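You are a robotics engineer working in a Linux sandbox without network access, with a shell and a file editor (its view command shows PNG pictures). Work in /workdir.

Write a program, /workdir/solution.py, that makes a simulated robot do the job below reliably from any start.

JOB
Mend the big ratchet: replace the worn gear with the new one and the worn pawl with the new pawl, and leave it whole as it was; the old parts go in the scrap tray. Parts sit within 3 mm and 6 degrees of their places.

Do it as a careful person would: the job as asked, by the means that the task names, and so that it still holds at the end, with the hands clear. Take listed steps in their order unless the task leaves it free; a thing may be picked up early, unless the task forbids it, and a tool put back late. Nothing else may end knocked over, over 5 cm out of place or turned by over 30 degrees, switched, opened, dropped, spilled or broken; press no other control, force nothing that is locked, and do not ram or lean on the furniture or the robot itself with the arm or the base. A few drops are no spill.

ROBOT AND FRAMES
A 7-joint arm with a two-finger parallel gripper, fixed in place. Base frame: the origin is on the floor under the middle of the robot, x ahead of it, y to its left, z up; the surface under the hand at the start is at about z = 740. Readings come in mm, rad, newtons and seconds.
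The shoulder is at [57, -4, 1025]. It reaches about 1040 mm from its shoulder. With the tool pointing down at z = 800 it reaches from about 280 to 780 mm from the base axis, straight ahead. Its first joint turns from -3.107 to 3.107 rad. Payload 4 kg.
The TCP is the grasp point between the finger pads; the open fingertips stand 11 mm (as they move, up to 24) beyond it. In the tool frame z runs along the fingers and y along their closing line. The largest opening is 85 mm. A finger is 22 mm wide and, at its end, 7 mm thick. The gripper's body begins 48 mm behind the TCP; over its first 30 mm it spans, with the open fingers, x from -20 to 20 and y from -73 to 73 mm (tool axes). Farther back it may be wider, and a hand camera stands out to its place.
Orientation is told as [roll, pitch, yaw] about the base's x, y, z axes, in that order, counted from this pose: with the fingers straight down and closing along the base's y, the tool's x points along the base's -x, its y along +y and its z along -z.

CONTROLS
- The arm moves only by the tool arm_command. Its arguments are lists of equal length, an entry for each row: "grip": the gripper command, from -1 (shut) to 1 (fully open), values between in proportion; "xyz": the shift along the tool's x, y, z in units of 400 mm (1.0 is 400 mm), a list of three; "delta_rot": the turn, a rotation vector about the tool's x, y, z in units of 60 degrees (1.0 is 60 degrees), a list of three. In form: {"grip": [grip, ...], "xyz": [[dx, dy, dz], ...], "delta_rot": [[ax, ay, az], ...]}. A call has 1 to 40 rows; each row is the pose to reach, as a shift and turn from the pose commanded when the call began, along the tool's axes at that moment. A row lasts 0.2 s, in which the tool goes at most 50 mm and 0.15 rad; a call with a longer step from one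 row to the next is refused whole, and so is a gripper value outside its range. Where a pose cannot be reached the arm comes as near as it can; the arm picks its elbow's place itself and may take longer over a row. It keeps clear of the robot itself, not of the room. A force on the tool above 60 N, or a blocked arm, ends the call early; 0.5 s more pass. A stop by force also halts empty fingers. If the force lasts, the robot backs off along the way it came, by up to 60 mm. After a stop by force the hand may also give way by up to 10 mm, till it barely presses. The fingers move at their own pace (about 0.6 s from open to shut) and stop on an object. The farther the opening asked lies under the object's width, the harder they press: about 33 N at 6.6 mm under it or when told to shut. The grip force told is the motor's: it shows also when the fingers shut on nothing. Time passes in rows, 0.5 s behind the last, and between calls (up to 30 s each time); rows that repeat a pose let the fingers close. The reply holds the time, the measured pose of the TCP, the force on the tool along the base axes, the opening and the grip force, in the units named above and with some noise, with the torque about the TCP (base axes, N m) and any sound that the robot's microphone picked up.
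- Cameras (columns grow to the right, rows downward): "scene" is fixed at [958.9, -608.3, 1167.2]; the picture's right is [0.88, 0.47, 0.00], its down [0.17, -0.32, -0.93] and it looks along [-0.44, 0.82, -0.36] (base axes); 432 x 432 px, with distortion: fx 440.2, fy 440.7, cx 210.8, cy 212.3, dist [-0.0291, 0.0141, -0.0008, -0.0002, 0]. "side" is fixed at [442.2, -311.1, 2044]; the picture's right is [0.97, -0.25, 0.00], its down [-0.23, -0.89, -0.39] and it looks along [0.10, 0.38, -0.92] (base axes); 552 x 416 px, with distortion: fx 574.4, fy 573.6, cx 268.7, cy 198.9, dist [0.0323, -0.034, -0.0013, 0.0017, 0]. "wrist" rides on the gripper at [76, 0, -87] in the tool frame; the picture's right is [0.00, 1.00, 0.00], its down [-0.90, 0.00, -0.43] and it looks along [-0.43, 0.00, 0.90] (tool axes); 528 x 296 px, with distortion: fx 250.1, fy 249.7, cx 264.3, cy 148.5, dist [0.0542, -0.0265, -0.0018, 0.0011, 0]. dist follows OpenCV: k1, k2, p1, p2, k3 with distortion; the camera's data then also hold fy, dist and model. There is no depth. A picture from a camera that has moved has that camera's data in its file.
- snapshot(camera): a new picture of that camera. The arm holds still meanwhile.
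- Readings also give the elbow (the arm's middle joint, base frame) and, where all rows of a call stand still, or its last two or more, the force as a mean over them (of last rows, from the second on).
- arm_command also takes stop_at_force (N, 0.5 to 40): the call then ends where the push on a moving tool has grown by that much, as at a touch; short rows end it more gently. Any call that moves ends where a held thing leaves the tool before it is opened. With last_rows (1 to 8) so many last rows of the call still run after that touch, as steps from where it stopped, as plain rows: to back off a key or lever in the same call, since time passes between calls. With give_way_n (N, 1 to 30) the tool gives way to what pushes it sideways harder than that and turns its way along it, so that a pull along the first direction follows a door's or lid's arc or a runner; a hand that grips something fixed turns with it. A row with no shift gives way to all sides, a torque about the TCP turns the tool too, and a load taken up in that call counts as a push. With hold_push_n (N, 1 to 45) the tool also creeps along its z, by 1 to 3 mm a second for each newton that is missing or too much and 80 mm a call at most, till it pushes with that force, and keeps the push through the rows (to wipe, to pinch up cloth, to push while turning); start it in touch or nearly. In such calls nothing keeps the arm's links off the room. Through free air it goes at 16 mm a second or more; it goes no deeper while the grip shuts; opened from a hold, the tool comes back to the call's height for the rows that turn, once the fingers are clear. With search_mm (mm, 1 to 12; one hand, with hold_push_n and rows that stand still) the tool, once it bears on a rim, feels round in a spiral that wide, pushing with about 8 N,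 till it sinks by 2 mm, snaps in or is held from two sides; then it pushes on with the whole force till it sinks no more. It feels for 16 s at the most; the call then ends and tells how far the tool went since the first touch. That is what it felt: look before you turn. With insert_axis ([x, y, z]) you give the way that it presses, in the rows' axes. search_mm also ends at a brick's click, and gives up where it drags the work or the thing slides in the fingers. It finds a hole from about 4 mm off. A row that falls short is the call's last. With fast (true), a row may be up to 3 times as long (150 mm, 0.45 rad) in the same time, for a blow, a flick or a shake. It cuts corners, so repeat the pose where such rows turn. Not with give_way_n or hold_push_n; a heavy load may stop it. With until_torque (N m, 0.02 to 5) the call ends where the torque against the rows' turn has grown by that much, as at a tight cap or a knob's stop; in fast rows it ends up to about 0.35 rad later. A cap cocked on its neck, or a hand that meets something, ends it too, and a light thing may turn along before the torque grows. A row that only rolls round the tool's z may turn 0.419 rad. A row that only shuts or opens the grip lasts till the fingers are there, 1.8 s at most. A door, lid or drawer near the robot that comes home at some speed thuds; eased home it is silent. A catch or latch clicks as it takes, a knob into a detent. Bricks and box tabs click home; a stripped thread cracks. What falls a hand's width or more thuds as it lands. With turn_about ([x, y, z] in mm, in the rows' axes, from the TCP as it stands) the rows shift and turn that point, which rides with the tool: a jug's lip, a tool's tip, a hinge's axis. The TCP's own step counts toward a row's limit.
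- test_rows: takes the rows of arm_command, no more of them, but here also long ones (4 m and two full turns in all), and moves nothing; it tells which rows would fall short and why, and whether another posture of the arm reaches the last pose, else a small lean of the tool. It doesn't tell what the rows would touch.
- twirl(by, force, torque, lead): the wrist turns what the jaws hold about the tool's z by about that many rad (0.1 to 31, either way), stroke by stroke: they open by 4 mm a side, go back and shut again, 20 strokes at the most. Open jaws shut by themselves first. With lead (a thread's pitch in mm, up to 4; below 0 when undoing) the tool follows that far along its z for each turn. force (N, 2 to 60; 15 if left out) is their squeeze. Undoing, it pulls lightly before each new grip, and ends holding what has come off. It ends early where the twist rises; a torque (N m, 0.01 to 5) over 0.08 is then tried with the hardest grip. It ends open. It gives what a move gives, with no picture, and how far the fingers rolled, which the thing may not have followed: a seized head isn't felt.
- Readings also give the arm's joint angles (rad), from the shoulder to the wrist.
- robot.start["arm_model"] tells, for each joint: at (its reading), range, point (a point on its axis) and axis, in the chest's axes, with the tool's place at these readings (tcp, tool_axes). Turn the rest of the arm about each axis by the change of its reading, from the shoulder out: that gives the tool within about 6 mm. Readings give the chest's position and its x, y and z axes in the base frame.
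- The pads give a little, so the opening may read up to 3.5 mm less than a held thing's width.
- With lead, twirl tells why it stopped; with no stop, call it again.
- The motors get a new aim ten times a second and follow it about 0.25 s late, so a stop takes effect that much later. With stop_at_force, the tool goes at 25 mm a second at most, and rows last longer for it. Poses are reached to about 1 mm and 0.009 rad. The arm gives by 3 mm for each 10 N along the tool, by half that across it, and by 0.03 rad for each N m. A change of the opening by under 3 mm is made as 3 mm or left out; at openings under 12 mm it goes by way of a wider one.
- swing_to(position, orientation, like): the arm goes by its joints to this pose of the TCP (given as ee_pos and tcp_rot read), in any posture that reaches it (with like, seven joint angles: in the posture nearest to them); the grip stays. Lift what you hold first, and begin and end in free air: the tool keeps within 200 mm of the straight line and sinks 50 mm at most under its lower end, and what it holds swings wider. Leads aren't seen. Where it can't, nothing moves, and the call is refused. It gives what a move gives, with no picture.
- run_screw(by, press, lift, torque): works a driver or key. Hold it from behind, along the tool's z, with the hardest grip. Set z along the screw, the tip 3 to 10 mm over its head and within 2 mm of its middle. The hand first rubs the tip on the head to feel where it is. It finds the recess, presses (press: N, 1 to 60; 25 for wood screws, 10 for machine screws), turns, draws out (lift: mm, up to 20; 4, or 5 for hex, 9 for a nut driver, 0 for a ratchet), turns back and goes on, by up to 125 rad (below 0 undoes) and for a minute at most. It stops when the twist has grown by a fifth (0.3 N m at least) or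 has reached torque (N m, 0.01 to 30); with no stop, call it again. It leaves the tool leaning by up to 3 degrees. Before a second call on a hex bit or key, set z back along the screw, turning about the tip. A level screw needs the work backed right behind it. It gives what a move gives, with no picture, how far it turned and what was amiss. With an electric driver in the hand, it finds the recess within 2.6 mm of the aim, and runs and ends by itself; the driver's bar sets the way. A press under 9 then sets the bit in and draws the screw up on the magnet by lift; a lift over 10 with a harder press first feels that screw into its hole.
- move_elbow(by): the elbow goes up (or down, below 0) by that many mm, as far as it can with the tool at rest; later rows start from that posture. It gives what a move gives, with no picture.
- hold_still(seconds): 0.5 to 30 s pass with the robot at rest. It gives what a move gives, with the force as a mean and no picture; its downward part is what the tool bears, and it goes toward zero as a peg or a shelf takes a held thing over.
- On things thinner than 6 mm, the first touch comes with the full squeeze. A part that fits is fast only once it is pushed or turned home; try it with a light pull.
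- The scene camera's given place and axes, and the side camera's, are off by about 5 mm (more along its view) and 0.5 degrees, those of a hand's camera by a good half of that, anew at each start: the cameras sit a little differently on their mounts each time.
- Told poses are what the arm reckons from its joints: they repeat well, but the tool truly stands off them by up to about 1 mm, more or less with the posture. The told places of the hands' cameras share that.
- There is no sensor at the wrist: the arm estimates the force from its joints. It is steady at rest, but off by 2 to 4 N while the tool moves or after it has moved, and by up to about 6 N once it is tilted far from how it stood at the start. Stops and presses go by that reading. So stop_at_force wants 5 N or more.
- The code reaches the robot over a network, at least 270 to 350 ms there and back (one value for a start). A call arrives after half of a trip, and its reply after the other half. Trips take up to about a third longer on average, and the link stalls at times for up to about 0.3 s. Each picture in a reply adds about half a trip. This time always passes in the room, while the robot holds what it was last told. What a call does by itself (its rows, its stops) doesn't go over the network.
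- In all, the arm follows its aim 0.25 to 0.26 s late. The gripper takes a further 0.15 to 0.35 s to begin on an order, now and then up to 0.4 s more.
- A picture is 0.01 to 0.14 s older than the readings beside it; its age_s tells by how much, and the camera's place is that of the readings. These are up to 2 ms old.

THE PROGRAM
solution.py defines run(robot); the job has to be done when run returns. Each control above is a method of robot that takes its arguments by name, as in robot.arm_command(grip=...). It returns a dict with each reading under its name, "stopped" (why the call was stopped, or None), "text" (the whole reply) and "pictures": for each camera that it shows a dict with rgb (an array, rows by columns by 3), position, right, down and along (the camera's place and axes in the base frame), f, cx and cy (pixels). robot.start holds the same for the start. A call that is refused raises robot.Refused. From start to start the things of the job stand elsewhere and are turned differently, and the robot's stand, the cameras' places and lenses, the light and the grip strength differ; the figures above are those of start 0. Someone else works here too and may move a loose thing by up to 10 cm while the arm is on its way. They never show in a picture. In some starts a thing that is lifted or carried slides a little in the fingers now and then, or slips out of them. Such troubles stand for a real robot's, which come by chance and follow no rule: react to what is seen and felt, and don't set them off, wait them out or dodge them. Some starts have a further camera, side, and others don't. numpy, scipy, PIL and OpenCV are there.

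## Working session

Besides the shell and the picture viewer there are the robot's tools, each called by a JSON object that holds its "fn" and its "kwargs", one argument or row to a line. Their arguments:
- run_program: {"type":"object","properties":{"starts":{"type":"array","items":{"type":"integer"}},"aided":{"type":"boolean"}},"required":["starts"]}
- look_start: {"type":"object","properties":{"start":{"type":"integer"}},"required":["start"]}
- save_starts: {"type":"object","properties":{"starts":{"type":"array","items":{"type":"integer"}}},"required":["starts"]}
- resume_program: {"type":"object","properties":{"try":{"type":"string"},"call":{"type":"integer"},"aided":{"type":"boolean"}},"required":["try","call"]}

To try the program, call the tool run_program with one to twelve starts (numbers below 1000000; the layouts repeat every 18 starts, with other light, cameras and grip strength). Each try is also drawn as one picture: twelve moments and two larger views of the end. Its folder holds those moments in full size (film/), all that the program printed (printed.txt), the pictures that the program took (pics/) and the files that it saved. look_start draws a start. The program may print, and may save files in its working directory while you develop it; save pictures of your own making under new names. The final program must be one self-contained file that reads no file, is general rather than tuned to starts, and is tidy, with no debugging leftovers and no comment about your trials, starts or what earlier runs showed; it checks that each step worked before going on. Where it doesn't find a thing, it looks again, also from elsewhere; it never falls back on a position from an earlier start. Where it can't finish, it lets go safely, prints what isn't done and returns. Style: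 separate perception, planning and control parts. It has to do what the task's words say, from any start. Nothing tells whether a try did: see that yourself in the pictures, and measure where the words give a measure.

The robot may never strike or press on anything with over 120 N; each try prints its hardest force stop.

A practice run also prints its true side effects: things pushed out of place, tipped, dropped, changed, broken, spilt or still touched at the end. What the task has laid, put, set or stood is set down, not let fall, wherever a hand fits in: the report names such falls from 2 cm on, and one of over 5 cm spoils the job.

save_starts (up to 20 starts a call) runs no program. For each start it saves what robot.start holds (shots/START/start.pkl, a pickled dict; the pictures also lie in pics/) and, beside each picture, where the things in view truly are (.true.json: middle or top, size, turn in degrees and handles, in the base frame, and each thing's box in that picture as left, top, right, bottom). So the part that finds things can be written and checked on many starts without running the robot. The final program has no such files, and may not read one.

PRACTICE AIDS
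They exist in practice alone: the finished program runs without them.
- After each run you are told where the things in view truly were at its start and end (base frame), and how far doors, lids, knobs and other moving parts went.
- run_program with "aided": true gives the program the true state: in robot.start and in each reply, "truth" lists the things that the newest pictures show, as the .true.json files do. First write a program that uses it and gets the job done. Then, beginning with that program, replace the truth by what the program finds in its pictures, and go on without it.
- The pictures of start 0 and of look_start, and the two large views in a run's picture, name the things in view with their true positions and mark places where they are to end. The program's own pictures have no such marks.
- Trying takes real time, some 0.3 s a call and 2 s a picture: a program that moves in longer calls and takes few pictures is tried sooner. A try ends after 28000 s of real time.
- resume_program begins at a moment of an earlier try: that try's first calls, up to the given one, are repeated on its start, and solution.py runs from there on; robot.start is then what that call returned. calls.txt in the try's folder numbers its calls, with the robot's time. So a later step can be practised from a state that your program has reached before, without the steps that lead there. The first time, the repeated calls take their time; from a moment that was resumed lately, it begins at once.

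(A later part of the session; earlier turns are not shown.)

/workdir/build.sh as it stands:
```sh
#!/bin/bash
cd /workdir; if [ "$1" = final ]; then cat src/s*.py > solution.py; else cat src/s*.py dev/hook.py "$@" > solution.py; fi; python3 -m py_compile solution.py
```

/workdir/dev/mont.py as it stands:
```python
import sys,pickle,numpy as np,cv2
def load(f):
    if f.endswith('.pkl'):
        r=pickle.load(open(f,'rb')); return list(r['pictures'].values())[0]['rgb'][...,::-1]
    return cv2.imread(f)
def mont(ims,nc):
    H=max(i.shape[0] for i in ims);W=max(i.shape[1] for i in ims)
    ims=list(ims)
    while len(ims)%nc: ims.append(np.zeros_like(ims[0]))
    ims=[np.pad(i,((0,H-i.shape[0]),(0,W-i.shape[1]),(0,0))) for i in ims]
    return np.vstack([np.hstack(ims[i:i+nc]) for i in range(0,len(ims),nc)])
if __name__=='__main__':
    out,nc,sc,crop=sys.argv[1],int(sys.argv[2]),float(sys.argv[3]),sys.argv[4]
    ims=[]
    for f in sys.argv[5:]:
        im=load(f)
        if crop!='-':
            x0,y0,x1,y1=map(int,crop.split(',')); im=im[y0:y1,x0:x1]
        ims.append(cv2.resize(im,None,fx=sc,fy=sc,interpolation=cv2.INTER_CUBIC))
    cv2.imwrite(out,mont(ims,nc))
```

```bash
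cd /workdir && cat src/s3_planning.py src/s4_control.py
```

```text
# ======================================================================================
# Planning: what stands where, and poses and paths that keep clear of it
# ======================================================================================

SHOULDER = np.array([57.0, -4.0, 1025.0])
WRIST_BEHIND_TCP = 310.0
EASY_REACH = 700.0          # from the shoulder to the wrist, with the elbow still bent
NEAREST_REACH = 290.0       # from the base's axis to the TCP
WRIST_ROLL_LIMIT = 2.85
TRAVEL_HEIGHT = 112.0       # of the TCP over the bench; the fingers then clear every part
CELL = 5.0


class Bench:
    """What is known of the bench and of the things on it."""

    def __init__(self):
        self.height = BENCH_HEIGHT
        self.ratchet = None
        self.tray = None
        self.parts = {}         # the last known pose of each part
        self.cells = np.zeros((0, 3))
        self.strange = np.zeros(0)

    def things(self, without=()):
        """Pairs of a shape and its pose."""
        known = [(RATCHET, self.ratchet), (TRAY, self.tray)]
        known += [(part.shape, placed) for part, placed in self.parts.items() if part not in without]
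        return [(shape, placed) for shape, placed in known if placed is not None]

    def seat_of(self, part):
        return self.ratchet @ part.seat

    def map_surroundings(self, views):
        """Note how deep each cell lies in an area that is neither bare bench nor a known thing."""
        line = np.arange(-450, 451, CELL)
        flat = np.stack(np.meshgrid(line, line), -1).reshape(-1, 2) + self.ratchet[:2, 3]
        self.cells = on_level(flat, self.height)
        explained = cKDTree(self.thing_points()[:, :2]).query(flat)[0] < 20
        bare = (bare_bench(views, self.cells) | explained).reshape(len(line), -1)
        self.strange = CELL * ndimage.distance_transform_edt(~bare).ravel()

    def thing_points(self, without=()):
        return np.vstack([apply(placed, shape.faces) for shape, placed in self.things(without)])

    def obstacles(self, without=()):
        """Points on all that is in the way. Strange areas count as slopes, like the leaflet."""
        near = (self.strange > CELL) & (self.strange < 200)
        slopes = self.cells[near] + 1.5 * self.strange[near, None] * UP
        return np.vstack([self.thing_points(without), slopes])


def overreach(tool):
    """By how many mm a tool pose lies outside what the arm reaches with ease."""
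    wrist = apply(tool, [0, 0, -WRIST_BEHIND_TCP])
    return max(0.0, np.linalg.norm(wrist - SHOULDER) - EASY_REACH,
               NEAREST_REACH - np.linalg.norm(tool[:2, 3]))


def azimuth(tool):
    wrist = apply(tool, [0, 0, -WRIST_BEHIND_TCP]) - SHOULDER
    return float(np.arctan2(wrist[1], wrist[0]))


def lean_and_yaw(tool):
    """Split a tool's orientation into a lean (a level rotation vector) after a yaw."""
    back = -tool[:3, 2]
    axis = np.cross(UP, back)
    lean = axis * np.arctan2(np.linalg.norm(axis), back[2]) / max(np.linalg.norm(axis), 1e-9)
    return lean, yaw_of(Rotation.from_rotvec(-lean).as_matrix() @ tool[:3, :3])


def wrist_turn(start, roll, goal):
    """The yaw from start to goal that the last joint, now at roll, allows; and its new angle."""
    turn = wrapped(lean_and_yaw(goal)[1] - lean_and_yaw(start)[1])
    new_roll = roll + turn - wrapped(azimuth(goal) - azimuth(start))
    if abs(new_roll) > np.pi:
        turn, new_roll = (angle - 2 * np.pi * np.sign(new_roll) for angle in (turn, new_roll))
    return turn, new_roll


def glide(start, goal, step, turn=None):
    """Poses from start (left out) to goal along a line, at most step mm apart."""
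    (lean, yaw), (end_lean, end_yaw) = lean_and_yaw(start), lean_and_yaw(goal)
    turn = wrapped(end_yaw - yaw) if turn is None else turn
    shift = goal[:3, 3] - start[:3, 3]
    count = int(max(np.linalg.norm(shift) / step,
                    (abs(turn) + np.linalg.norm(end_lean - lean)) / 0.135)) + 1
    return [twisted(tool_pose(start[:3, 3] + share * shift, yaw + share * turn),
                    np.r_[0, 0, 0, lean + share * (end_lean - lean)])
            for share in np.arange(1, count + 1) / count]


def best_pose(bench, candidates, opening, arm_pose, roll, without=()):
    """Of (tool pose, cost) candidates the one that best keeps within reach and clear of things."""
    obstacles, hand = cKDTree(bench.obstacles(without)), hand_points(opening)

    def total_cost(candidate):
        tool, cost = candidate
        turn, new_roll = wrist_turn(arm_pose, roll, tool)
        over = at_height(tool, max(tool[2, 3], bench.height + TRAVEL_HEIGHT))
        clearance = obstacles.query(apply(tool, hand), distance_upper_bound=14.0)[0].min()
        return (cost + 0.3 * abs(turn) + 60 * max(0.0, abs(new_roll) - WRIST_ROLL_LIMIT)
                + overreach(over) + 0.3 * (14.0 - min(clearance, 14.0)) ** 2)

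    return min(candidates, key=total_cost)[0]


def viewing_pose(point, distance, yaw, slant, pitch=0.0):
    """The tool pose from which the camera sees a point at slant from the fingers' direction."""
    tool = tool_pose([0, 0, 0], yaw, pitch)
    sight = distance * np.array([-np.sin(slant), 0.0, np.cos(slant)])
    return pose(point - apply(tool, CAMERA_IN_TOOL + sight)) @ tool


def wide_views(point, distance, yaws):
    return [(viewing_pose(point, distance, yaw, np.radians(20), np.radians(pitch)), abs(pitch - 20) / 5)
            for yaw in yaws for pitch in (20, 10, 0, -10)]


def close_views(point, bench_height, yaws):
    """Poses that look almost straight down on a point, with the fingers over all parts."""
    poses = [(viewing_pose(point, 150, yaw, np.radians(10), np.radians(pitch)), abs(pitch) / 2)
             for yaw in yaws for pitch in (0, 10, -10, 20)]
    return [(at_height(tool, max(tool[2, 3], bench_height + 92)), cost) for tool, cost in poses]


def standing_grips(part, placed):
    """Tool poses that hold a standing part; leaning ones reach farther."""
    grips = []
    for index in range(part.grip_turns):
        turn = wrapped(2 * np.pi * index / part.grip_turns)
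        for pitch in np.radians([0, 10, -10] if part is not COVER else [0]):
            tips = tool_pose([0, 0, part.tip_height + 11 * abs(np.sin(pitch))], turn, pitch)
            cost = 30 * abs(pitch) + (abs(turn) if part.symmetry == 1 else 0.0)
            grips.append((placed @ tips @ pose([0, 0, -finger_reach(part.width)]), cost))
    return grips


def free_place(bench, near, radius, without=()):
    """A point of bare bench with room around it, within easy reach and close to near."""
    taken = np.vstack([bench.thing_points(without)[:, :2], bench.cells[bench.strange > CELL, :2]])
    room = cKDTree(taken).query(bench.cells[:, :2])[0]
    reach = np.linalg.norm(bench.cells[:, :2] - SHOULDER[:2], axis=1)
    cost = (np.linalg.norm(bench.cells[:, :2] - near[:2], axis=1) + 10 * np.maximum(radius - room, 0)
            + 10 * np.maximum(reach - 600, 0) + 10 * np.maximum(330 - reach, 0))
    return at_height(pose(bench.cells[np.argmin(cost)]), bench.height)[:3, 3]


def tray_place(bench, view):
    """The pose of the emptier half of the tray."""
    halves = [bench.tray @ pose([0, side * 30, TRAY_FLOOR]) for side in (1, -1)]
    scrap = [placed for part, placed in bench.parts.items() if part.colour == "rust"]
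    return max(halves, key=lambda half: min((gap(half, placed) for placed in scrap), default=0)
               - 0.01 * gap(half, bench.ratchet))


def carrying_path(bench, part, held, start, goal, turn):
    """Tool poses that take a held part from start to over goal, low over what lies between."""
    line = [start] + glide(start, goal, 14.0, turn)
    obstacles = bench.obstacles([part])
    tree = cKDTree(obstacles[:, :2])
    heights = []
    for tool in line:
        points = apply(tool @ held, part.shape.rims)
        middle = points.mean(0)
        spread = max(np.linalg.norm((points - middle)[:, :2], axis=1).max(), part.width / 2 + 22)
        under = obstacles[tree.query_ball_point(middle[:2], spread + 12), 2]
        top = min(under.max(initial=bench.height), bench.height + 70)
        heights.append(tool[2, 3] + top + 16 - points[:, 2].min())
    heights = ndimage.maximum_filter1d(heights, 3, mode="nearest")
    rises = np.abs(np.subtract.outer(np.arange(len(line)), np.arange(len(line))))
    heights = np.max(heights - 18.0 * rises, axis=1)
    line = [at_height(tool, z) for tool, z in zip(line, heights)]
    return glide(start, line[0], 8.0) + line[1:]


# ======================================================================================
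# Control: moving the arm by poses in the base frame
# ======================================================================================

class Setback(Exception):
    """A step did not work; it may be tried again."""


class Arm:
    """Keeps track of the commanded pose, and turns paths into rows."""

    def __init__(self, robot):
        self.robot = robot
        self.reading = robot.start
        self.aim = self.measured
        self.grip = 1.0
        self.mount = np.zeros(6)
        self.sounds = ""

    @property
    def measured(self):
        roll, pitch, yaw = self.reading["tcp_rot"]
        return tool_pose(self.reading["ee_pos"], yaw, pitch, roll)

    @property
    def opening(self):
        return self.reading["opening"]

    @property
    def roll(self):
        return self.reading["joint angles"][6]

    @property
    def upward_force(self):
        return self.reading["force"][2]

    def follow(self, path, **options):
        """Run through a list of poses. Returns whether the arm got to its end unstopped."""
        while path:
            steps = [np.linalg.inv(self.aim) @ target for target in path[:40]]
            turns = [Rotation.from_matrix(step[:3, :3]).as_rotvec() for step in steps]
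            count = next((i for i, turn in enumerate(turns) if np.linalg.norm(turn) > 2.9), len(steps))
            self.reading = self.robot.arm_command(
                grip=[self.grip] * count,
                xyz=[(step[:3, 3] / 400).tolist() for step in steps[:count]],
                delta_rot=[(turn / np.radians(60)).tolist() for turn in turns[:count]], **options)
            self.sounds += "".join(line for line in self.reading["text"].splitlines()
                                   if line.startswith("heard"))
            if self.reading["stopped"]:
                self.aim = self.aim_after_stop(path[:count])
                return False
            self.aim, path = path[count - 1], path[count:]
        return True

    def aim_after_stop(self, path):
        """Where the commanded pose lies after a stopped call: on the path, or as measured."""
        if "row's line" not in self.reading["stopped"]:
            return self.measured
        corners = [self.aim] + path
        fine = [target for pair in zip(corners, corners[1:]) for target in glide(*pair, 0.1)]
        return min([self.aim] + fine,
                   key=lambda target: np.linalg.norm(target[:3, 3] - self.measured[:3, 3]))

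    def run(self, path):
        """Run through a path in free air, and come to rest at its end."""
        if not self.follow(path + path[-1:]):
            raise Setback("the arm was stopped: " + self.reading["stopped"])
        if np.linalg.norm(self.measured[:3, 3] - self.aim[:3, 3]) > 2.5:
            self.follow([self.aim] * 2)
            if np.linalg.norm(self.measured[:3, 3] - self.aim[:3, 3]) > 2.5:
                self.aim = self.measured

    def move(self, goal, step=20.0):
        self.run(glide(self.aim, goal, step))

    def travel(self, goal, height):
        """Go to a pose by way of a safe height, turning the way that the wrist allows."""
        above = at_height(self.aim, max(self.aim[2, 3], height))
        beyond = at_height(goal, max(goal[2, 3], height))
        turn = wrist_turn(self.aim, self.roll, goal)[0]
        self.run(glide(self.aim, above, 20.0) + glide(above, beyond, 35.0, turn)
                 + glide(beyond, goal, 20.0))

    def settle_at(self, goal):
        """Go to a nearby pose, and take out what the readings show to be amiss."""
        self.move(goal, 10.0)
        for _ in range(2):
            miss = goal[:3, 3] - self.measured[:3, 3]
            if np.linalg.norm(miss[:2]) < 0.5:
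                break
            self.move(pose(0.7 * miss) @ self.aim)

    def feel_down(self, depth, force=6.0):
        """Sink by up to depth. Returns whether something was touched on the way."""
        return not self.follow(glide(self.aim, raised(self.aim, -depth), 2.5), stop_at_force=force)

    def open_to(self, opening):
        self.grip = float(np.clip(2 * opening / FULL_OPENING - 1, -1, 1))
        self.follow([self.aim] * 4)

    def look(self):
        picture = self.robot.snapshot(camera="wrist")["pictures"]["wrist"]
        return View(picture, self.mount, self.measured, self.opening)
```

```bash
cd /workdir && cat src/s5_job.py dev/hook.py dev/lib.py
```

```text
# ======================================================================================
# The job
# ======================================================================================

ALL_YAWS = np.radians(np.arange(0, 360, 30))
IN_THE_HAND = np.array([3.0, 3.0, 3.0, 0.05, 0.05, 0.05])


class Job:
    def __init__(self, robot):
        self.robot = robot
        self.arm = Arm(robot)
        self.bench = Bench()
        self.head_sightings = []
        self.held = None        # the pose of the held part in the tool's frame

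    def note(self, *things):
        pass

    # ---- looking ---------------------------------------------------------------------

    def choose(self, candidates, opening, without=()):
        return best_pose(self.bench, candidates, opening, self.arm.aim, self.arm.roll, without)

    def go(self, goal):
        self.arm.travel(goal, self.bench.height + TRAVEL_HEIGHT)

    def look_from(self, candidates):
        self.arm.grip = 1.0
        self.go(self.choose(candidates, FULL_OPENING))
        return self.arm.look()

    def survey(self):
        arm, bench = self.arm, self.bench
        scene = View(self.robot.start["pictures"]["scene"], np.zeros(6))
        hints = sorted(scene.blobs("red", bench.height + 15, 8000, 150000), key=lambda blob: -blob[1])
        places = [point for point, _ in hints if 250 < np.linalg.norm(point[:2]) < 850][:1]
        ahead = azimuth(arm.aim)
        places += [520 * heading(ahead + turn) for turn in (0, 0.7, -0.7, 1.4, -1.4)]
        arm.move(at_height(arm.aim, max(arm.aim[2, 3], bench.height + 340)))
        views = []
        for place in places:
            place = np.r_[place[:2], bench.height]
            self.go(viewing_pose(place, 460, np.arctan2(place[1], place[0]) - np.pi / 2,
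                                 np.radians(20), np.radians(15)))
            views.append(arm.look())
            head = find_head(views[-1:], bench.height)
            if head:
                break
        else:
            raise Setback("the ratchet was not found")
        self.note("head", head)
        bench.ratchet = head.pose
        middle = head.pose[:3, 3] + 80 * heading(azimuth(tool_pose(head.pose[:3, 3], 0)))
        for turn in (-np.pi, -np.pi / 2):
            views.append(self.look_from(wide_views(middle, 460, [np.arctan2(middle[1], middle[0]) + turn])))
        trays = [fit for fit in (find_tray(view, bench.height) for view in views) if fit]
        bench.tray = max(trays, key=lambda fit: fit.score).pose
        self.note("tray", max(trays, key=lambda fit: fit.score))
        for part in (NEW_GEAR, NEW_PAWL):
            fits = self.candidates(part, views)
            self.note(part.name, *fits[:3])
            bench.parts[part] = fits[0].pose
        bench.map_surroundings(views)

    def candidates(self, part, views):
        bench = self.bench
        points = []
        for view in views:
            for point, _ in view.blobs(part.colour, bench.height + 20, 50, 5000, bench.things([part])):
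                if gap(pose(point), bench.ratchet) < 450 and all(
                        np.linalg.norm(point - other) > 20 for other in points):
                    points.append(point)
        fits = [locate(part.shape, standing_poses(part, point, bench.height)[::2], views,
                       level_shifts(24, 3), tries=1) for point in points]
        return sorted(fits, key=lambda fit: -fit.score)

    def sight_head(self, shape, turns):
        for turn in turns:
            tool = viewing_pose(apply(self.bench.ratchet, [12, 0, HOUSING_TOP]), 160,
                                yaw_of(self.bench.ratchet) + turn, np.radians(18))
            self.head_sightings.append((shape, self.look_from([(tool, 0)])))

    def calibrate(self, height_play, reaches=(3.0, 2.0, 1.5, 1.5)):
        play = ON_A_LEVEL + height_play * np.r_[UP, 0, 0, 0]
        self.bench.ratchet, self.arm.mount[:] = align(
            self.head_sightings, at_height(self.bench.ratchet, self.bench.height), play, MOUNT_PLAY, reaches)
        self.note("calibrated", *[rated(shape, self.bench.ratchet, [view]) for shape, view in self.head_sightings])

    def top_height(self, point, yaw):
        """Feel with shut fingers for the top of what stands at a point."""
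        arm, reach = self.arm, finger_reach(0.0)
        arm.grip = -1.0
        self.go(tool_pose(point + (reach + 10) * UP, yaw))
        if not arm.feel_down(20):
            return None
        height = arm.measured[2, 3] - reach
        arm.move(raised(arm.aim, 12))
        return height

    def measure_ratchet(self):
        bench = self.bench
        self.sight_head(WORN_HEAD, (-np.pi, -np.pi / 2, 0))
        fit = locate(WORN_HEAD, [bench.ratchet], [view for _, view in self.head_sightings], level_shifts(12, 1.5))
        bench.ratchet = fit.pose
        self.calibrate(5.0, (8, 6, 4, 3, 2, 1.5))
        top = self.top_height(apply(bench.ratchet, [0, 0, WORN_HEAD.height]), yaw_of(bench.ratchet))
        bench.height = top - WORN_HEAD.height
        self.calibrate(0.0, (4, 3, 2, 1.5, 1.5))
        for part in (COVER, WORN_GEAR, WORN_PAWL):
            bench.parts[part] = bench.seat_of(part)

    def close_look(self, part, point, yaws=ALL_YAWS):
        bench = self.bench
        view = self.look_from(close_views(np.r_[point[:2], bench.height + 20], bench.height, yaws))
        fit = locate(part.shape, standing_poses(part, point, bench.height), [view], level_shifts(20, 2))
        self.note(part.name, fit)
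        return fit, view

    def find(self, part):
        bench = self.bench
        fit, view = self.close_look(part, bench.parts[part][:3, 3])
        if fit.edges > 0.4 and fit.colour > 0.6:
            return fit, view
        place = np.r_[bench.parts[part][:2, 3], bench.height]
        views = [self.look_from(wide_views(place, 340, ALL_YAWS))]
        for candidate in self.candidates(part, views)[:2]:
            fit, view = self.close_look(part, candidate.pose[:3, 3])
            if fit.edges > 0.4 and fit.colour > 0.6:
                return fit, view
        raise Setback(f"the {part.name} was not found")

    # ---- handling --------------------------------------------------------------------

    def grasp(self, part, grip):
        arm = self.arm
        arm.settle_at(raised(grip, max(part.shape.height - part.tip_height, 0) + 5))
        if arm.feel_down(arm.measured[2, 3] - grip[2, 3]):
            arm.move(raised(arm.aim, 25))
            raise Setback(f"the fingers met something on the way to the {part.name}")
        arm.open_to(0)
        if abs(arm.opening - part.width) > 2.5:
            arm.open_to(part.width + 14)
            raise Setback(f"the fingers missed the {part.name}")
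        self.held = np.linalg.inv(arm.measured) @ self.bench.parts[part]
        self.held[1, 3] = 0.0
        self.check_held(part)

    def check_held(self, part):
        view = self.arm.look()
        expected = self.arm.measured @ self.held
        shifts = np.outer(np.arange(-24, 6.1, 0.75), UP)
        fit = locate(part.shape, [expected], [view], shifts, IN_THE_HAND)
        self.note("held " + part.name, rated(part.shape, expected, [view]), fit)
        return fit

    def take_out(self, part):
        arm, bench = self.arm, self.bench
        grip = standing_grips(part, bench.seat_of(part))[0][0]
        arm.grip = 2 * (part.width + 14) / FULL_OPENING - 1
        self.go(raised(grip, 36))
        self.grasp(part, grip)
        arm.move(raised(arm.aim, 14), 2.0)
        self.check_held(part)

    def pick_up(self, part):
        arm, bench = self.arm, self.bench
        fit, first = self.find(part)
        bench.parts[part] = fit.pose
        grip = self.choose(standing_grips(part, fit.pose), part.width + 14, [part])
        local = np.linalg.inv(fit.pose) @ grip
        second = self.look_from(close_views(fit.pose[:3, 3] + 20 * UP, bench.height, [yaw_of(grip)]))
        self.go(raised(grip, part.shape.height - part.tip_height + 22))
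        third = arm.look()
        fits = [locate(part.shape, [fit.pose], [view], level_shifts(4, 1)) for view in (second, third)]
        fit = refined(part.shape, fit.pose, [first, second, third])
        self.note(part.name, *fits, fit)
        if fits[1].edges < 0.3:
            raise Setback(f"the {part.name} has moved")
        bench.parts[part] = fit.pose
        arm.open_to(part.width + 14)
        self.grasp(part, fit.pose @ local)

    def carry(self, part, target):
        """Take the held part to over a pose. Returns the tool pose that would put it there."""
        arm = self.arm
        goals = [turned @ np.linalg.inv(self.held) for turned in turns_of(target, part.symmetry)]
        goal = self.choose([(goal, 0) for goal in goals], part.width, [part])
        turn = wrist_turn(arm.aim, arm.roll, goal)[0]
        try:
            arm.run(carrying_path(self.bench, part, self.held, arm.aim, goal, turn))
        finally:
            self.bench.parts[part] = arm.measured @ self.held
        self.check_held(part)
        return goal

    def lower(self, part, goal):
        arm = self.arm
        arm.settle_at(at_height(goal, arm.aim[2, 3]))
        arm.feel_down(arm.aim[2, 3] - goal[2, 3] + 5, 8.0)
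        self.note("lowered", round(arm.measured[2, 3] - goal[2, 3], 1))
        self.check_held(part)
        self.bench.parts[part] = goal @ self.held
        arm.open_to(part.width + 14)
        arm.move(raised(arm.aim, 36))
        self.held = None

    # ---- the steps -------------------------------------------------------------------

    def remove_cover(self):
        bench = self.bench
        place = free_place(bench, apply(bench.ratchet, [13, 0, 0]), 75)
        self.take_out(COVER)
        self.lower(COVER, self.carry(COVER, pose(place, yaw_of(bench.ratchet)) @ pose([-13, 0, 0])))

    def scrap(self, part):
        bench = self.bench
        self.take_out(part)
        del bench.parts[part]
        place = tray_place(bench, None)
        goal = self.carry(part, pose(place[:3, 3], yaw_of(bench.ratchet)))
        self.note("tray", find_tray(self.arm.look(), bench.height))
        self.lower(part, goal)

    def fit(self, part):
        for _ in range(3):
            try:
                self.pick_up(part)
                self.lower(part, self.carry(part, self.bench.seat_of(part)))
                return
            except Setback as setback:
                self.note("setback", setback)
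        raise Setback("gave up")

    def press_cover(self):
        arm, bench = self.arm, self.bench
        top = apply(bench.ratchet, [9, 0, HOUSING_TOP + COVER_THICKNESS])
        arm.move(tool_pose(top + (finger_reach(34) + 14) * UP, yaw_of(bench.ratchet)))
        arm.open_to(34)
        arm.feel_down(18)
        arm.sounds = ""
        for _ in range(12):
            self.note("press", round(arm.measured[2, 3] - finger_reach(34) - top[2], 1), arm.upward_force, arm.opening, arm.sounds)
            if "snap" in arm.sounds or arm.upward_force > 46:
                break
            arm.follow([raised(arm.aim, -2.5)] * 2)
        arm.move(at_height(arm.aim, bench.height + TRAVEL_HEIGHT), 8)

    def run(self):
        self.survey()
        self.measure_ratchet()
        self.remove_cover()
        self.scrap(WORN_GEAR)
        self.scrap(WORN_PAWL)
        self.sight_head(EMPTY_HEAD, (-np.pi / 2, 0))
        self.calibrate(0.0)
        for part in (NEW_PAWL, NEW_GEAR, COVER):
            self.fit(part)
        self.press_cover()
        self.sight_head(MENDED_HEAD, (0,))


def run(robot):
    job = Job(robot)
    try:
        job.run()
    except Setback as setback:
        print("Not done:", setback)


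# ---- development only ----
import pickle as _pk
_LOG=open('log.txt','w'); _ST={'n':0,'truth':{}}
def _d(T): return '[%.1f %.1f %.1f] y%.1f t%.1f'%(*T[:3,3],np.degrees(yaw_of(T)),np.degrees(tilt_of(T)))
def _fmt(x):
    if isinstance(x,Fit): return '%s e%.2f c%.2f |'%(_d(x.pose),x.edges,x.colour)
    if isinstance(x,np.ndarray) and x.shape==(4,4): return _d(x)
    return str(x)
def _note(self,*things):
    nm=str(things[0]).replace('held ',''); t=_ST['truth'].get('ratchet cover' if nm=='cover' else nm)
    ex=' TRUE %s y%s t%s z%s'%(t['centre'][:2],t['yaw'],t['tilt'],t['foot_top_z']) if t else ''
    if nm=='calibrated': ex=' mount %s'%np.r_[self.arm.mount[:3],np.degrees(self.arm.mount[3:])].round(2)
    print('#%d t%.0f'%(_ST['n'],self.arm.reading['time_s']),*map(_fmt,things),ex,file=_LOG,flush=True)
Job.note=_note
class _Spy:
    def __init__(s,r): s.r=r; s.start=r.start; s.Refused=r.Refused; s.last=r.start
    def __getattr__(s,name):
        def call(**kw):
            out=getattr(s.r,name)(**kw); _ST['n']+=1
            for t in out.get('truth',[]):
                if 'centre' in t: _ST['truth'][t['name']]=t
            if 'ee_pos' in out: s.last=out
            if name=='snapshot':
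                l=s.last; r,p,y=l['tcp_rot']
                _pk.dump(dict(pictures=out['pictures'],truth=out.get('truth',[]),tool=tool_pose(l['ee_pos'],y,p,r),open=l['opening'],mount=_ST['job'].arm.mount.copy()),open('v%03d.pkl'%_ST['n'],'wb'))
            heard=[x for x in out['text'].split('\n') if x.startswith('heard') or 'short' in x]
            st=out.get('stopped')
            if st and 'as much as was asked' in st: st=None
            if st or heard: print('#%d   !'%_ST['n'],(st or '')[:110],heard,out.get('ee_pos'),out.get('opening'),file=_LOG,flush=True)
            return out
        return call
_run=run; _init=Job.__init__
def _jinit(self,robot): _init(self,robot); _ST['job']=self
Job.__init__=_jinit
def run(robot):
    _run(_Spy(robot))
    print('#%d END'%_ST['n'],file=_LOG,flush=True)
import sys,pickle,glob,os,time
_src=''.join(open(f).read() for f in sorted(glob.glob('/workdir/src/s*.py')))
exec(compile(_src,'all.py','exec'),globals())
sys.path.insert(0,'/workdir/dev')
from mont import mont
np.set_printoptions(precision=2,suppress=True,linewidth=160)
def tool_from_pic(p):
    c=np.eye(4); c[:3]=np.column_stack([p[k] for k in ('right','down','along','position')])
    s,co=0.4312,0.9023
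    m=np.eye(4); m[:3]=np.column_stack([[0,1,0],[-co,0,-s],[-s,0,co],CAMERA_IN_TOOL])
    return c@np.linalg.inv(m)
def loadview(f,mount,opening=85):
    r=pickle.load(open(f,'rb')); p=r['pictures']['wrist']
    v=View(p,mount,r.get('tool',tool_from_pic(p)),r.get('open',opening)); v.rgb=p['rgb']; v.truth={t['name']:t for t in r.get('truth',[]) if 'centre' in t}; v.rec=r
    return v
def overlay(v,items,sc=4,half=60,centre=None,gain=1.3,mask=True):
    im=(255*(v.rgb[...,::-1]/255.)**(1/gain)).astype(np.uint8)
    if mask:
        e=(v.usable>0.5)&(cv2.erode(v.usable,np.ones((3,3),np.uint8))<0.5); im[e]=(255,100,0)
    pts=[v.edges_of(s,T)[1] for s,T in items]
    if half is None: x0=y0=0; crop=im
    else:
        if centre is None: centre=pts[0].mean(0) if len(pts[0]) else np.array([264,148])
        x0=int(np.clip(centre[0]-half,0,528-2*half)); y0=int(np.clip(centre[1]-half,0,296-2*half)); crop=im[y0:y0+2*half,x0:x0+2*half]
    crop=cv2.resize(crop,None,fx=sc,fy=sc,interpolation=cv2.INTER_CUBIC)
    for P in pts:
        for p in P: cv2.circle(crop,(int(round((p[0]-x0+.5)*sc-.5)),int(round((p[1]-y0+.5)*sc-.5))),1 if sc>2.5 else 0,(0,255,0),-1)
    return crop
def desc(T): return '[%.1f %.1f %.1f] yaw %.1f tilt %.1f'%(*T[:3,3],np.degrees(yaw_of(T)),np.degrees(tilt_of(T)))
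```

```bash
cd /workdir && ./build.sh && nproc && free -g && ls runs
```

```text
2
               total        used        free      shared  buff/cache   available
Mem:               3           0           3           0           0           3
Swap:              0           0           0
002_start0
003_start0
004_start0
005_start0
006_start0
007_start0
007_start1
007_start2
008_start1
009_start0
```

{"fn": "run_program", "kwargs": {
  "starts": [1,2,3,4,5,6],
  "aided": true
}}

```text
start 1: the program ran to its end; ended at 282 s after 144 calls; force stops 0; side effects: none; picture: runs/010_start1/film.png
truly, at the start (base frame, mm): new pawl middle [663.0, 401.0, 761.0], turned 106.0 degrees; new gear middle [520.0, 497.0, 765.0], turned 90.0 degrees; ratchet cover middle [550.0, 306.0, 780.0], turned -45.0 degrees; worn gear middle [541.0, 315.0, 782.0], turned -45.0 degrees; worn pawl middle [563.0, 292.0, 778.0], turned -45.0 degrees; scrap tray top [424.0, 396.0, 744.0], turned -45.0 degrees; scrap tray middle [424.0, 396.0, 756.0], turned -45.0 degrees
truly, at the end (base frame, mm): new pawl middle [563.0, 293.0, 778.0], turned -46.0 degrees; new gear middle [541.0, 315.0, 782.0], turned 135.0 degrees; ratchet cover middle [550.0, 306.0, 780.0], turned -46.0 degrees; worn gear middle [405.0, 377.0, 769.0], turned -45.0 degrees; worn pawl middle [447.0, 420.0, 765.0], turned -45.0 degrees; scrap tray top [424.0, 396.0, 744.0], turned -45.0 degrees; scrap tray middle [424.0, 396.0, 756.0], turned -45.0 degrees; leaflet middle [896.0, 532.0, 873.0], turned -49.0 degrees

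start 2: the program ran to its end; ended at 174 s after 89 calls; force stops 0; side effects: none; picture: runs/010_start2/film.png
truly, at the start (base frame, mm): new pawl middle [644.0, 110.0, 761.0], turned -137.0 degrees; new gear middle [537.0, 338.0, 765.0], turned -67.0 degrees; ratchet cover middle [479.0, 164.0, 780.0], turned -45.0 degrees; worn gear middle [470.0, 173.0, 782.0], turned -45.0 degrees; worn pawl middle [492.0, 151.0, 778.0], turned -45.0 degrees; scrap tray top [354.0, 255.0, 744.0], turned -45.0 degrees; scrap tray middle [354.0, 255.0, 756.0], turned -45.0 degrees
truly, at the end (base frame, mm): new pawl middle [644.0, 110.0, 761.0], turned -137.0 degrees; new gear middle [537.0, 338.0, 765.0], turned -67.0 degrees; ratchet cover middle [564.0, 240.0, 744.0], turned -45.0 degrees; worn gear middle [337.0, 227.0, 769.0], turned -45.0 degrees; worn pawl middle [381.0, 267.0, 765.0], turned -44.0 degrees; scrap tray top [354.0, 255.0, 744.0], turned -45.0 degrees; scrap tray middle [354.0, 255.0, 756.0], turned -45.0 degrees
Not done: gave up

start 3: the program ran to its end; ended at 258 s after 134 calls; force stops 0; side effects: none; picture: runs/010_start3/film.png
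truly, at the start (base frame, mm): new pawl middle [477.0, 544.0, 761.0], turned -9.0 degrees; new gear middle [462.0, 362.0, 765.0], turned -22.0 degrees; ratchet cover middle [409.0, 306.0, 780.0], turned -45.0 degrees; worn gear middle [399.0, 315.0, 782.0], turned -45.0 degrees; worn pawl middle [422.0, 292.0, 778.0], turned -45.0 degrees; scrap tray top [283.0, 396.0, 744.0], turned -45.0 degrees
truly, at the end (base frame, mm): new pawl middle [422.0, 292.0, 778.0], turned -46.0 degrees; new gear middle [400.0, 314.0, 782.0], turned -45.0 degrees; ratchet cover middle [409.0, 306.0, 780.0], turned -45.0 degrees; worn gear middle [263.0, 377.0, 769.0], turned -45.0 degrees; worn pawl middle [304.0, 420.0, 765.0], turned -45.0 degrees; scrap tray top [283.0, 396.0, 744.0], turned -45.0 degrees; scrap tray middle [283.0, 396.0, 756.0], turned -45.0 degrees; leaflet middle [714.0, 547.0, 873.0], turned -42.0 degrees

start 4: the program ran to its end; ended at 248 s after 133 calls; force stops 0; side effects: none; picture: runs/010_start4/film.png
truly, at the start (base frame, mm): new pawl middle [568.0, 140.0, 761.0], turned -44.0 degrees; new gear middle [563.0, 293.0, 765.0], turned -146.0 degrees; ratchet cover middle [479.0, 164.0, 780.0], turned -45.0 degrees; worn gear middle [470.0, 173.0, 782.0], turned -45.0 degrees; worn pawl middle [492.0, 151.0, 778.0], turned -45.0 degrees; scrap tray top [354.0, 255.0, 744.0], turned -45.0 degrees; scrap tray middle [354.0, 255.0, 756.0], turned -45.0 degrees
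truly, at the end (base frame, mm): new pawl middle [493.0, 151.0, 778.0], turned -45.0 degrees; new gear middle [470.0, 173.0, 782.0], turned -135.0 degrees; ratchet cover middle [479.0, 164.0, 780.0], turned -45.0 degrees; worn gear middle [334.0, 232.0, 769.0], turned -45.0 degrees; worn pawl middle [375.0, 275.0, 765.0], turned -45.0 degrees; scrap tray top [354.0, 255.0, 744.0], turned -45.0 degrees; scrap tray middle [354.0, 255.0, 756.0], turned -45.0 degrees; leaflet middle [809.0, 381.0, 873.0], turned -45.0 degrees

start 5: the program ran to its end; ended at 253 s after 134 calls; force stops 0; side effects: none; picture: runs/010_start5/film.png
truly, at the start (base frame, mm): new pawl middle [517.0, 359.0, 761.0], turned -1.0 degrees; new gear middle [554.0, 286.0, 765.0], turned 33.0 degrees; ratchet cover middle [409.0, 306.0, 780.0], turned -45.0 degrees; worn gear middle [399.0, 315.0, 782.0], turned -45.0 degrees; worn pawl middle [422.0, 292.0, 778.0], turned -45.0 degrees; scrap tray top [283.0, 396.0, 744.0], turned -45.0 degrees; scrap tray middle [283.0, 396.0, 756.0], turned -45.0 degrees; leaflet middle [560.0, 556.0, 873.0], turned -34.0 degrees
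truly, at the end (base frame, mm): new pawl middle [422.0, 292.0, 778.0], turned -45.0 degrees; new gear middle [400.0, 315.0, 782.0], turned 45.0 degrees; ratchet cover middle [409.0, 306.0, 780.0], turned -45.0 degrees; worn gear middle [259.0, 377.0, 769.0], turned -45.0 degrees; worn pawl middle [302.0, 421.0, 765.0], turned -45.0 degrees; scrap tray top [283.0, 396.0, 744.0], turned -45.0 degrees; scrap tray middle [283.0, 396.0, 756.0], turned -45.0 degrees; leaflet middle [560.0, 556.0, 873.0], turned -34.0 degrees
Not done: the arm was stopped: stopped in row 3: the held thing left the tool; the commanded pose is now the measured one

start 6: the program ran to its end; ended at 277 s after 151 calls; force stops 0; side effects: none; picture: runs/010_start6/film.png
truly, at the start (base frame, mm): new pawl middle [640.0, 280.0, 761.0], turned -113.0 degrees; new gear middle [452.0, 508.0, 765.0], turned -96.0 degrees; ratchet cover middle [479.0, 306.0, 780.0], turned -45.0 degrees; worn gear middle [470.0, 315.0, 782.0], turned -45.0 degrees; worn pawl middle [492.0, 292.0, 778.0], turned -45.0 degrees; scrap tray top [353.0, 396.0, 744.0], turned -45.0 degrees
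truly, at the end (base frame, mm): new pawl middle [492.0, 292.0, 778.0], turned -45.0 degrees; new gear middle [472.0, 306.0, 792.0], turned -43.0 degrees; ratchet cover middle [515.0, 332.0, 761.0], turned -39.0 degrees; worn gear middle [333.0, 372.0, 769.0], turned -45.0 degrees; worn pawl middle [374.0, 416.0, 765.0], turned -45.0 degrees; scrap tray top [353.0, 396.0, 744.0], turned -45.0 degrees; scrap tray middle [353.0, 396.0, 756.0], turned -45.0 degrees; leaflet middle [770.0, 467.0, 873.0], turned -33.0 degrees
```

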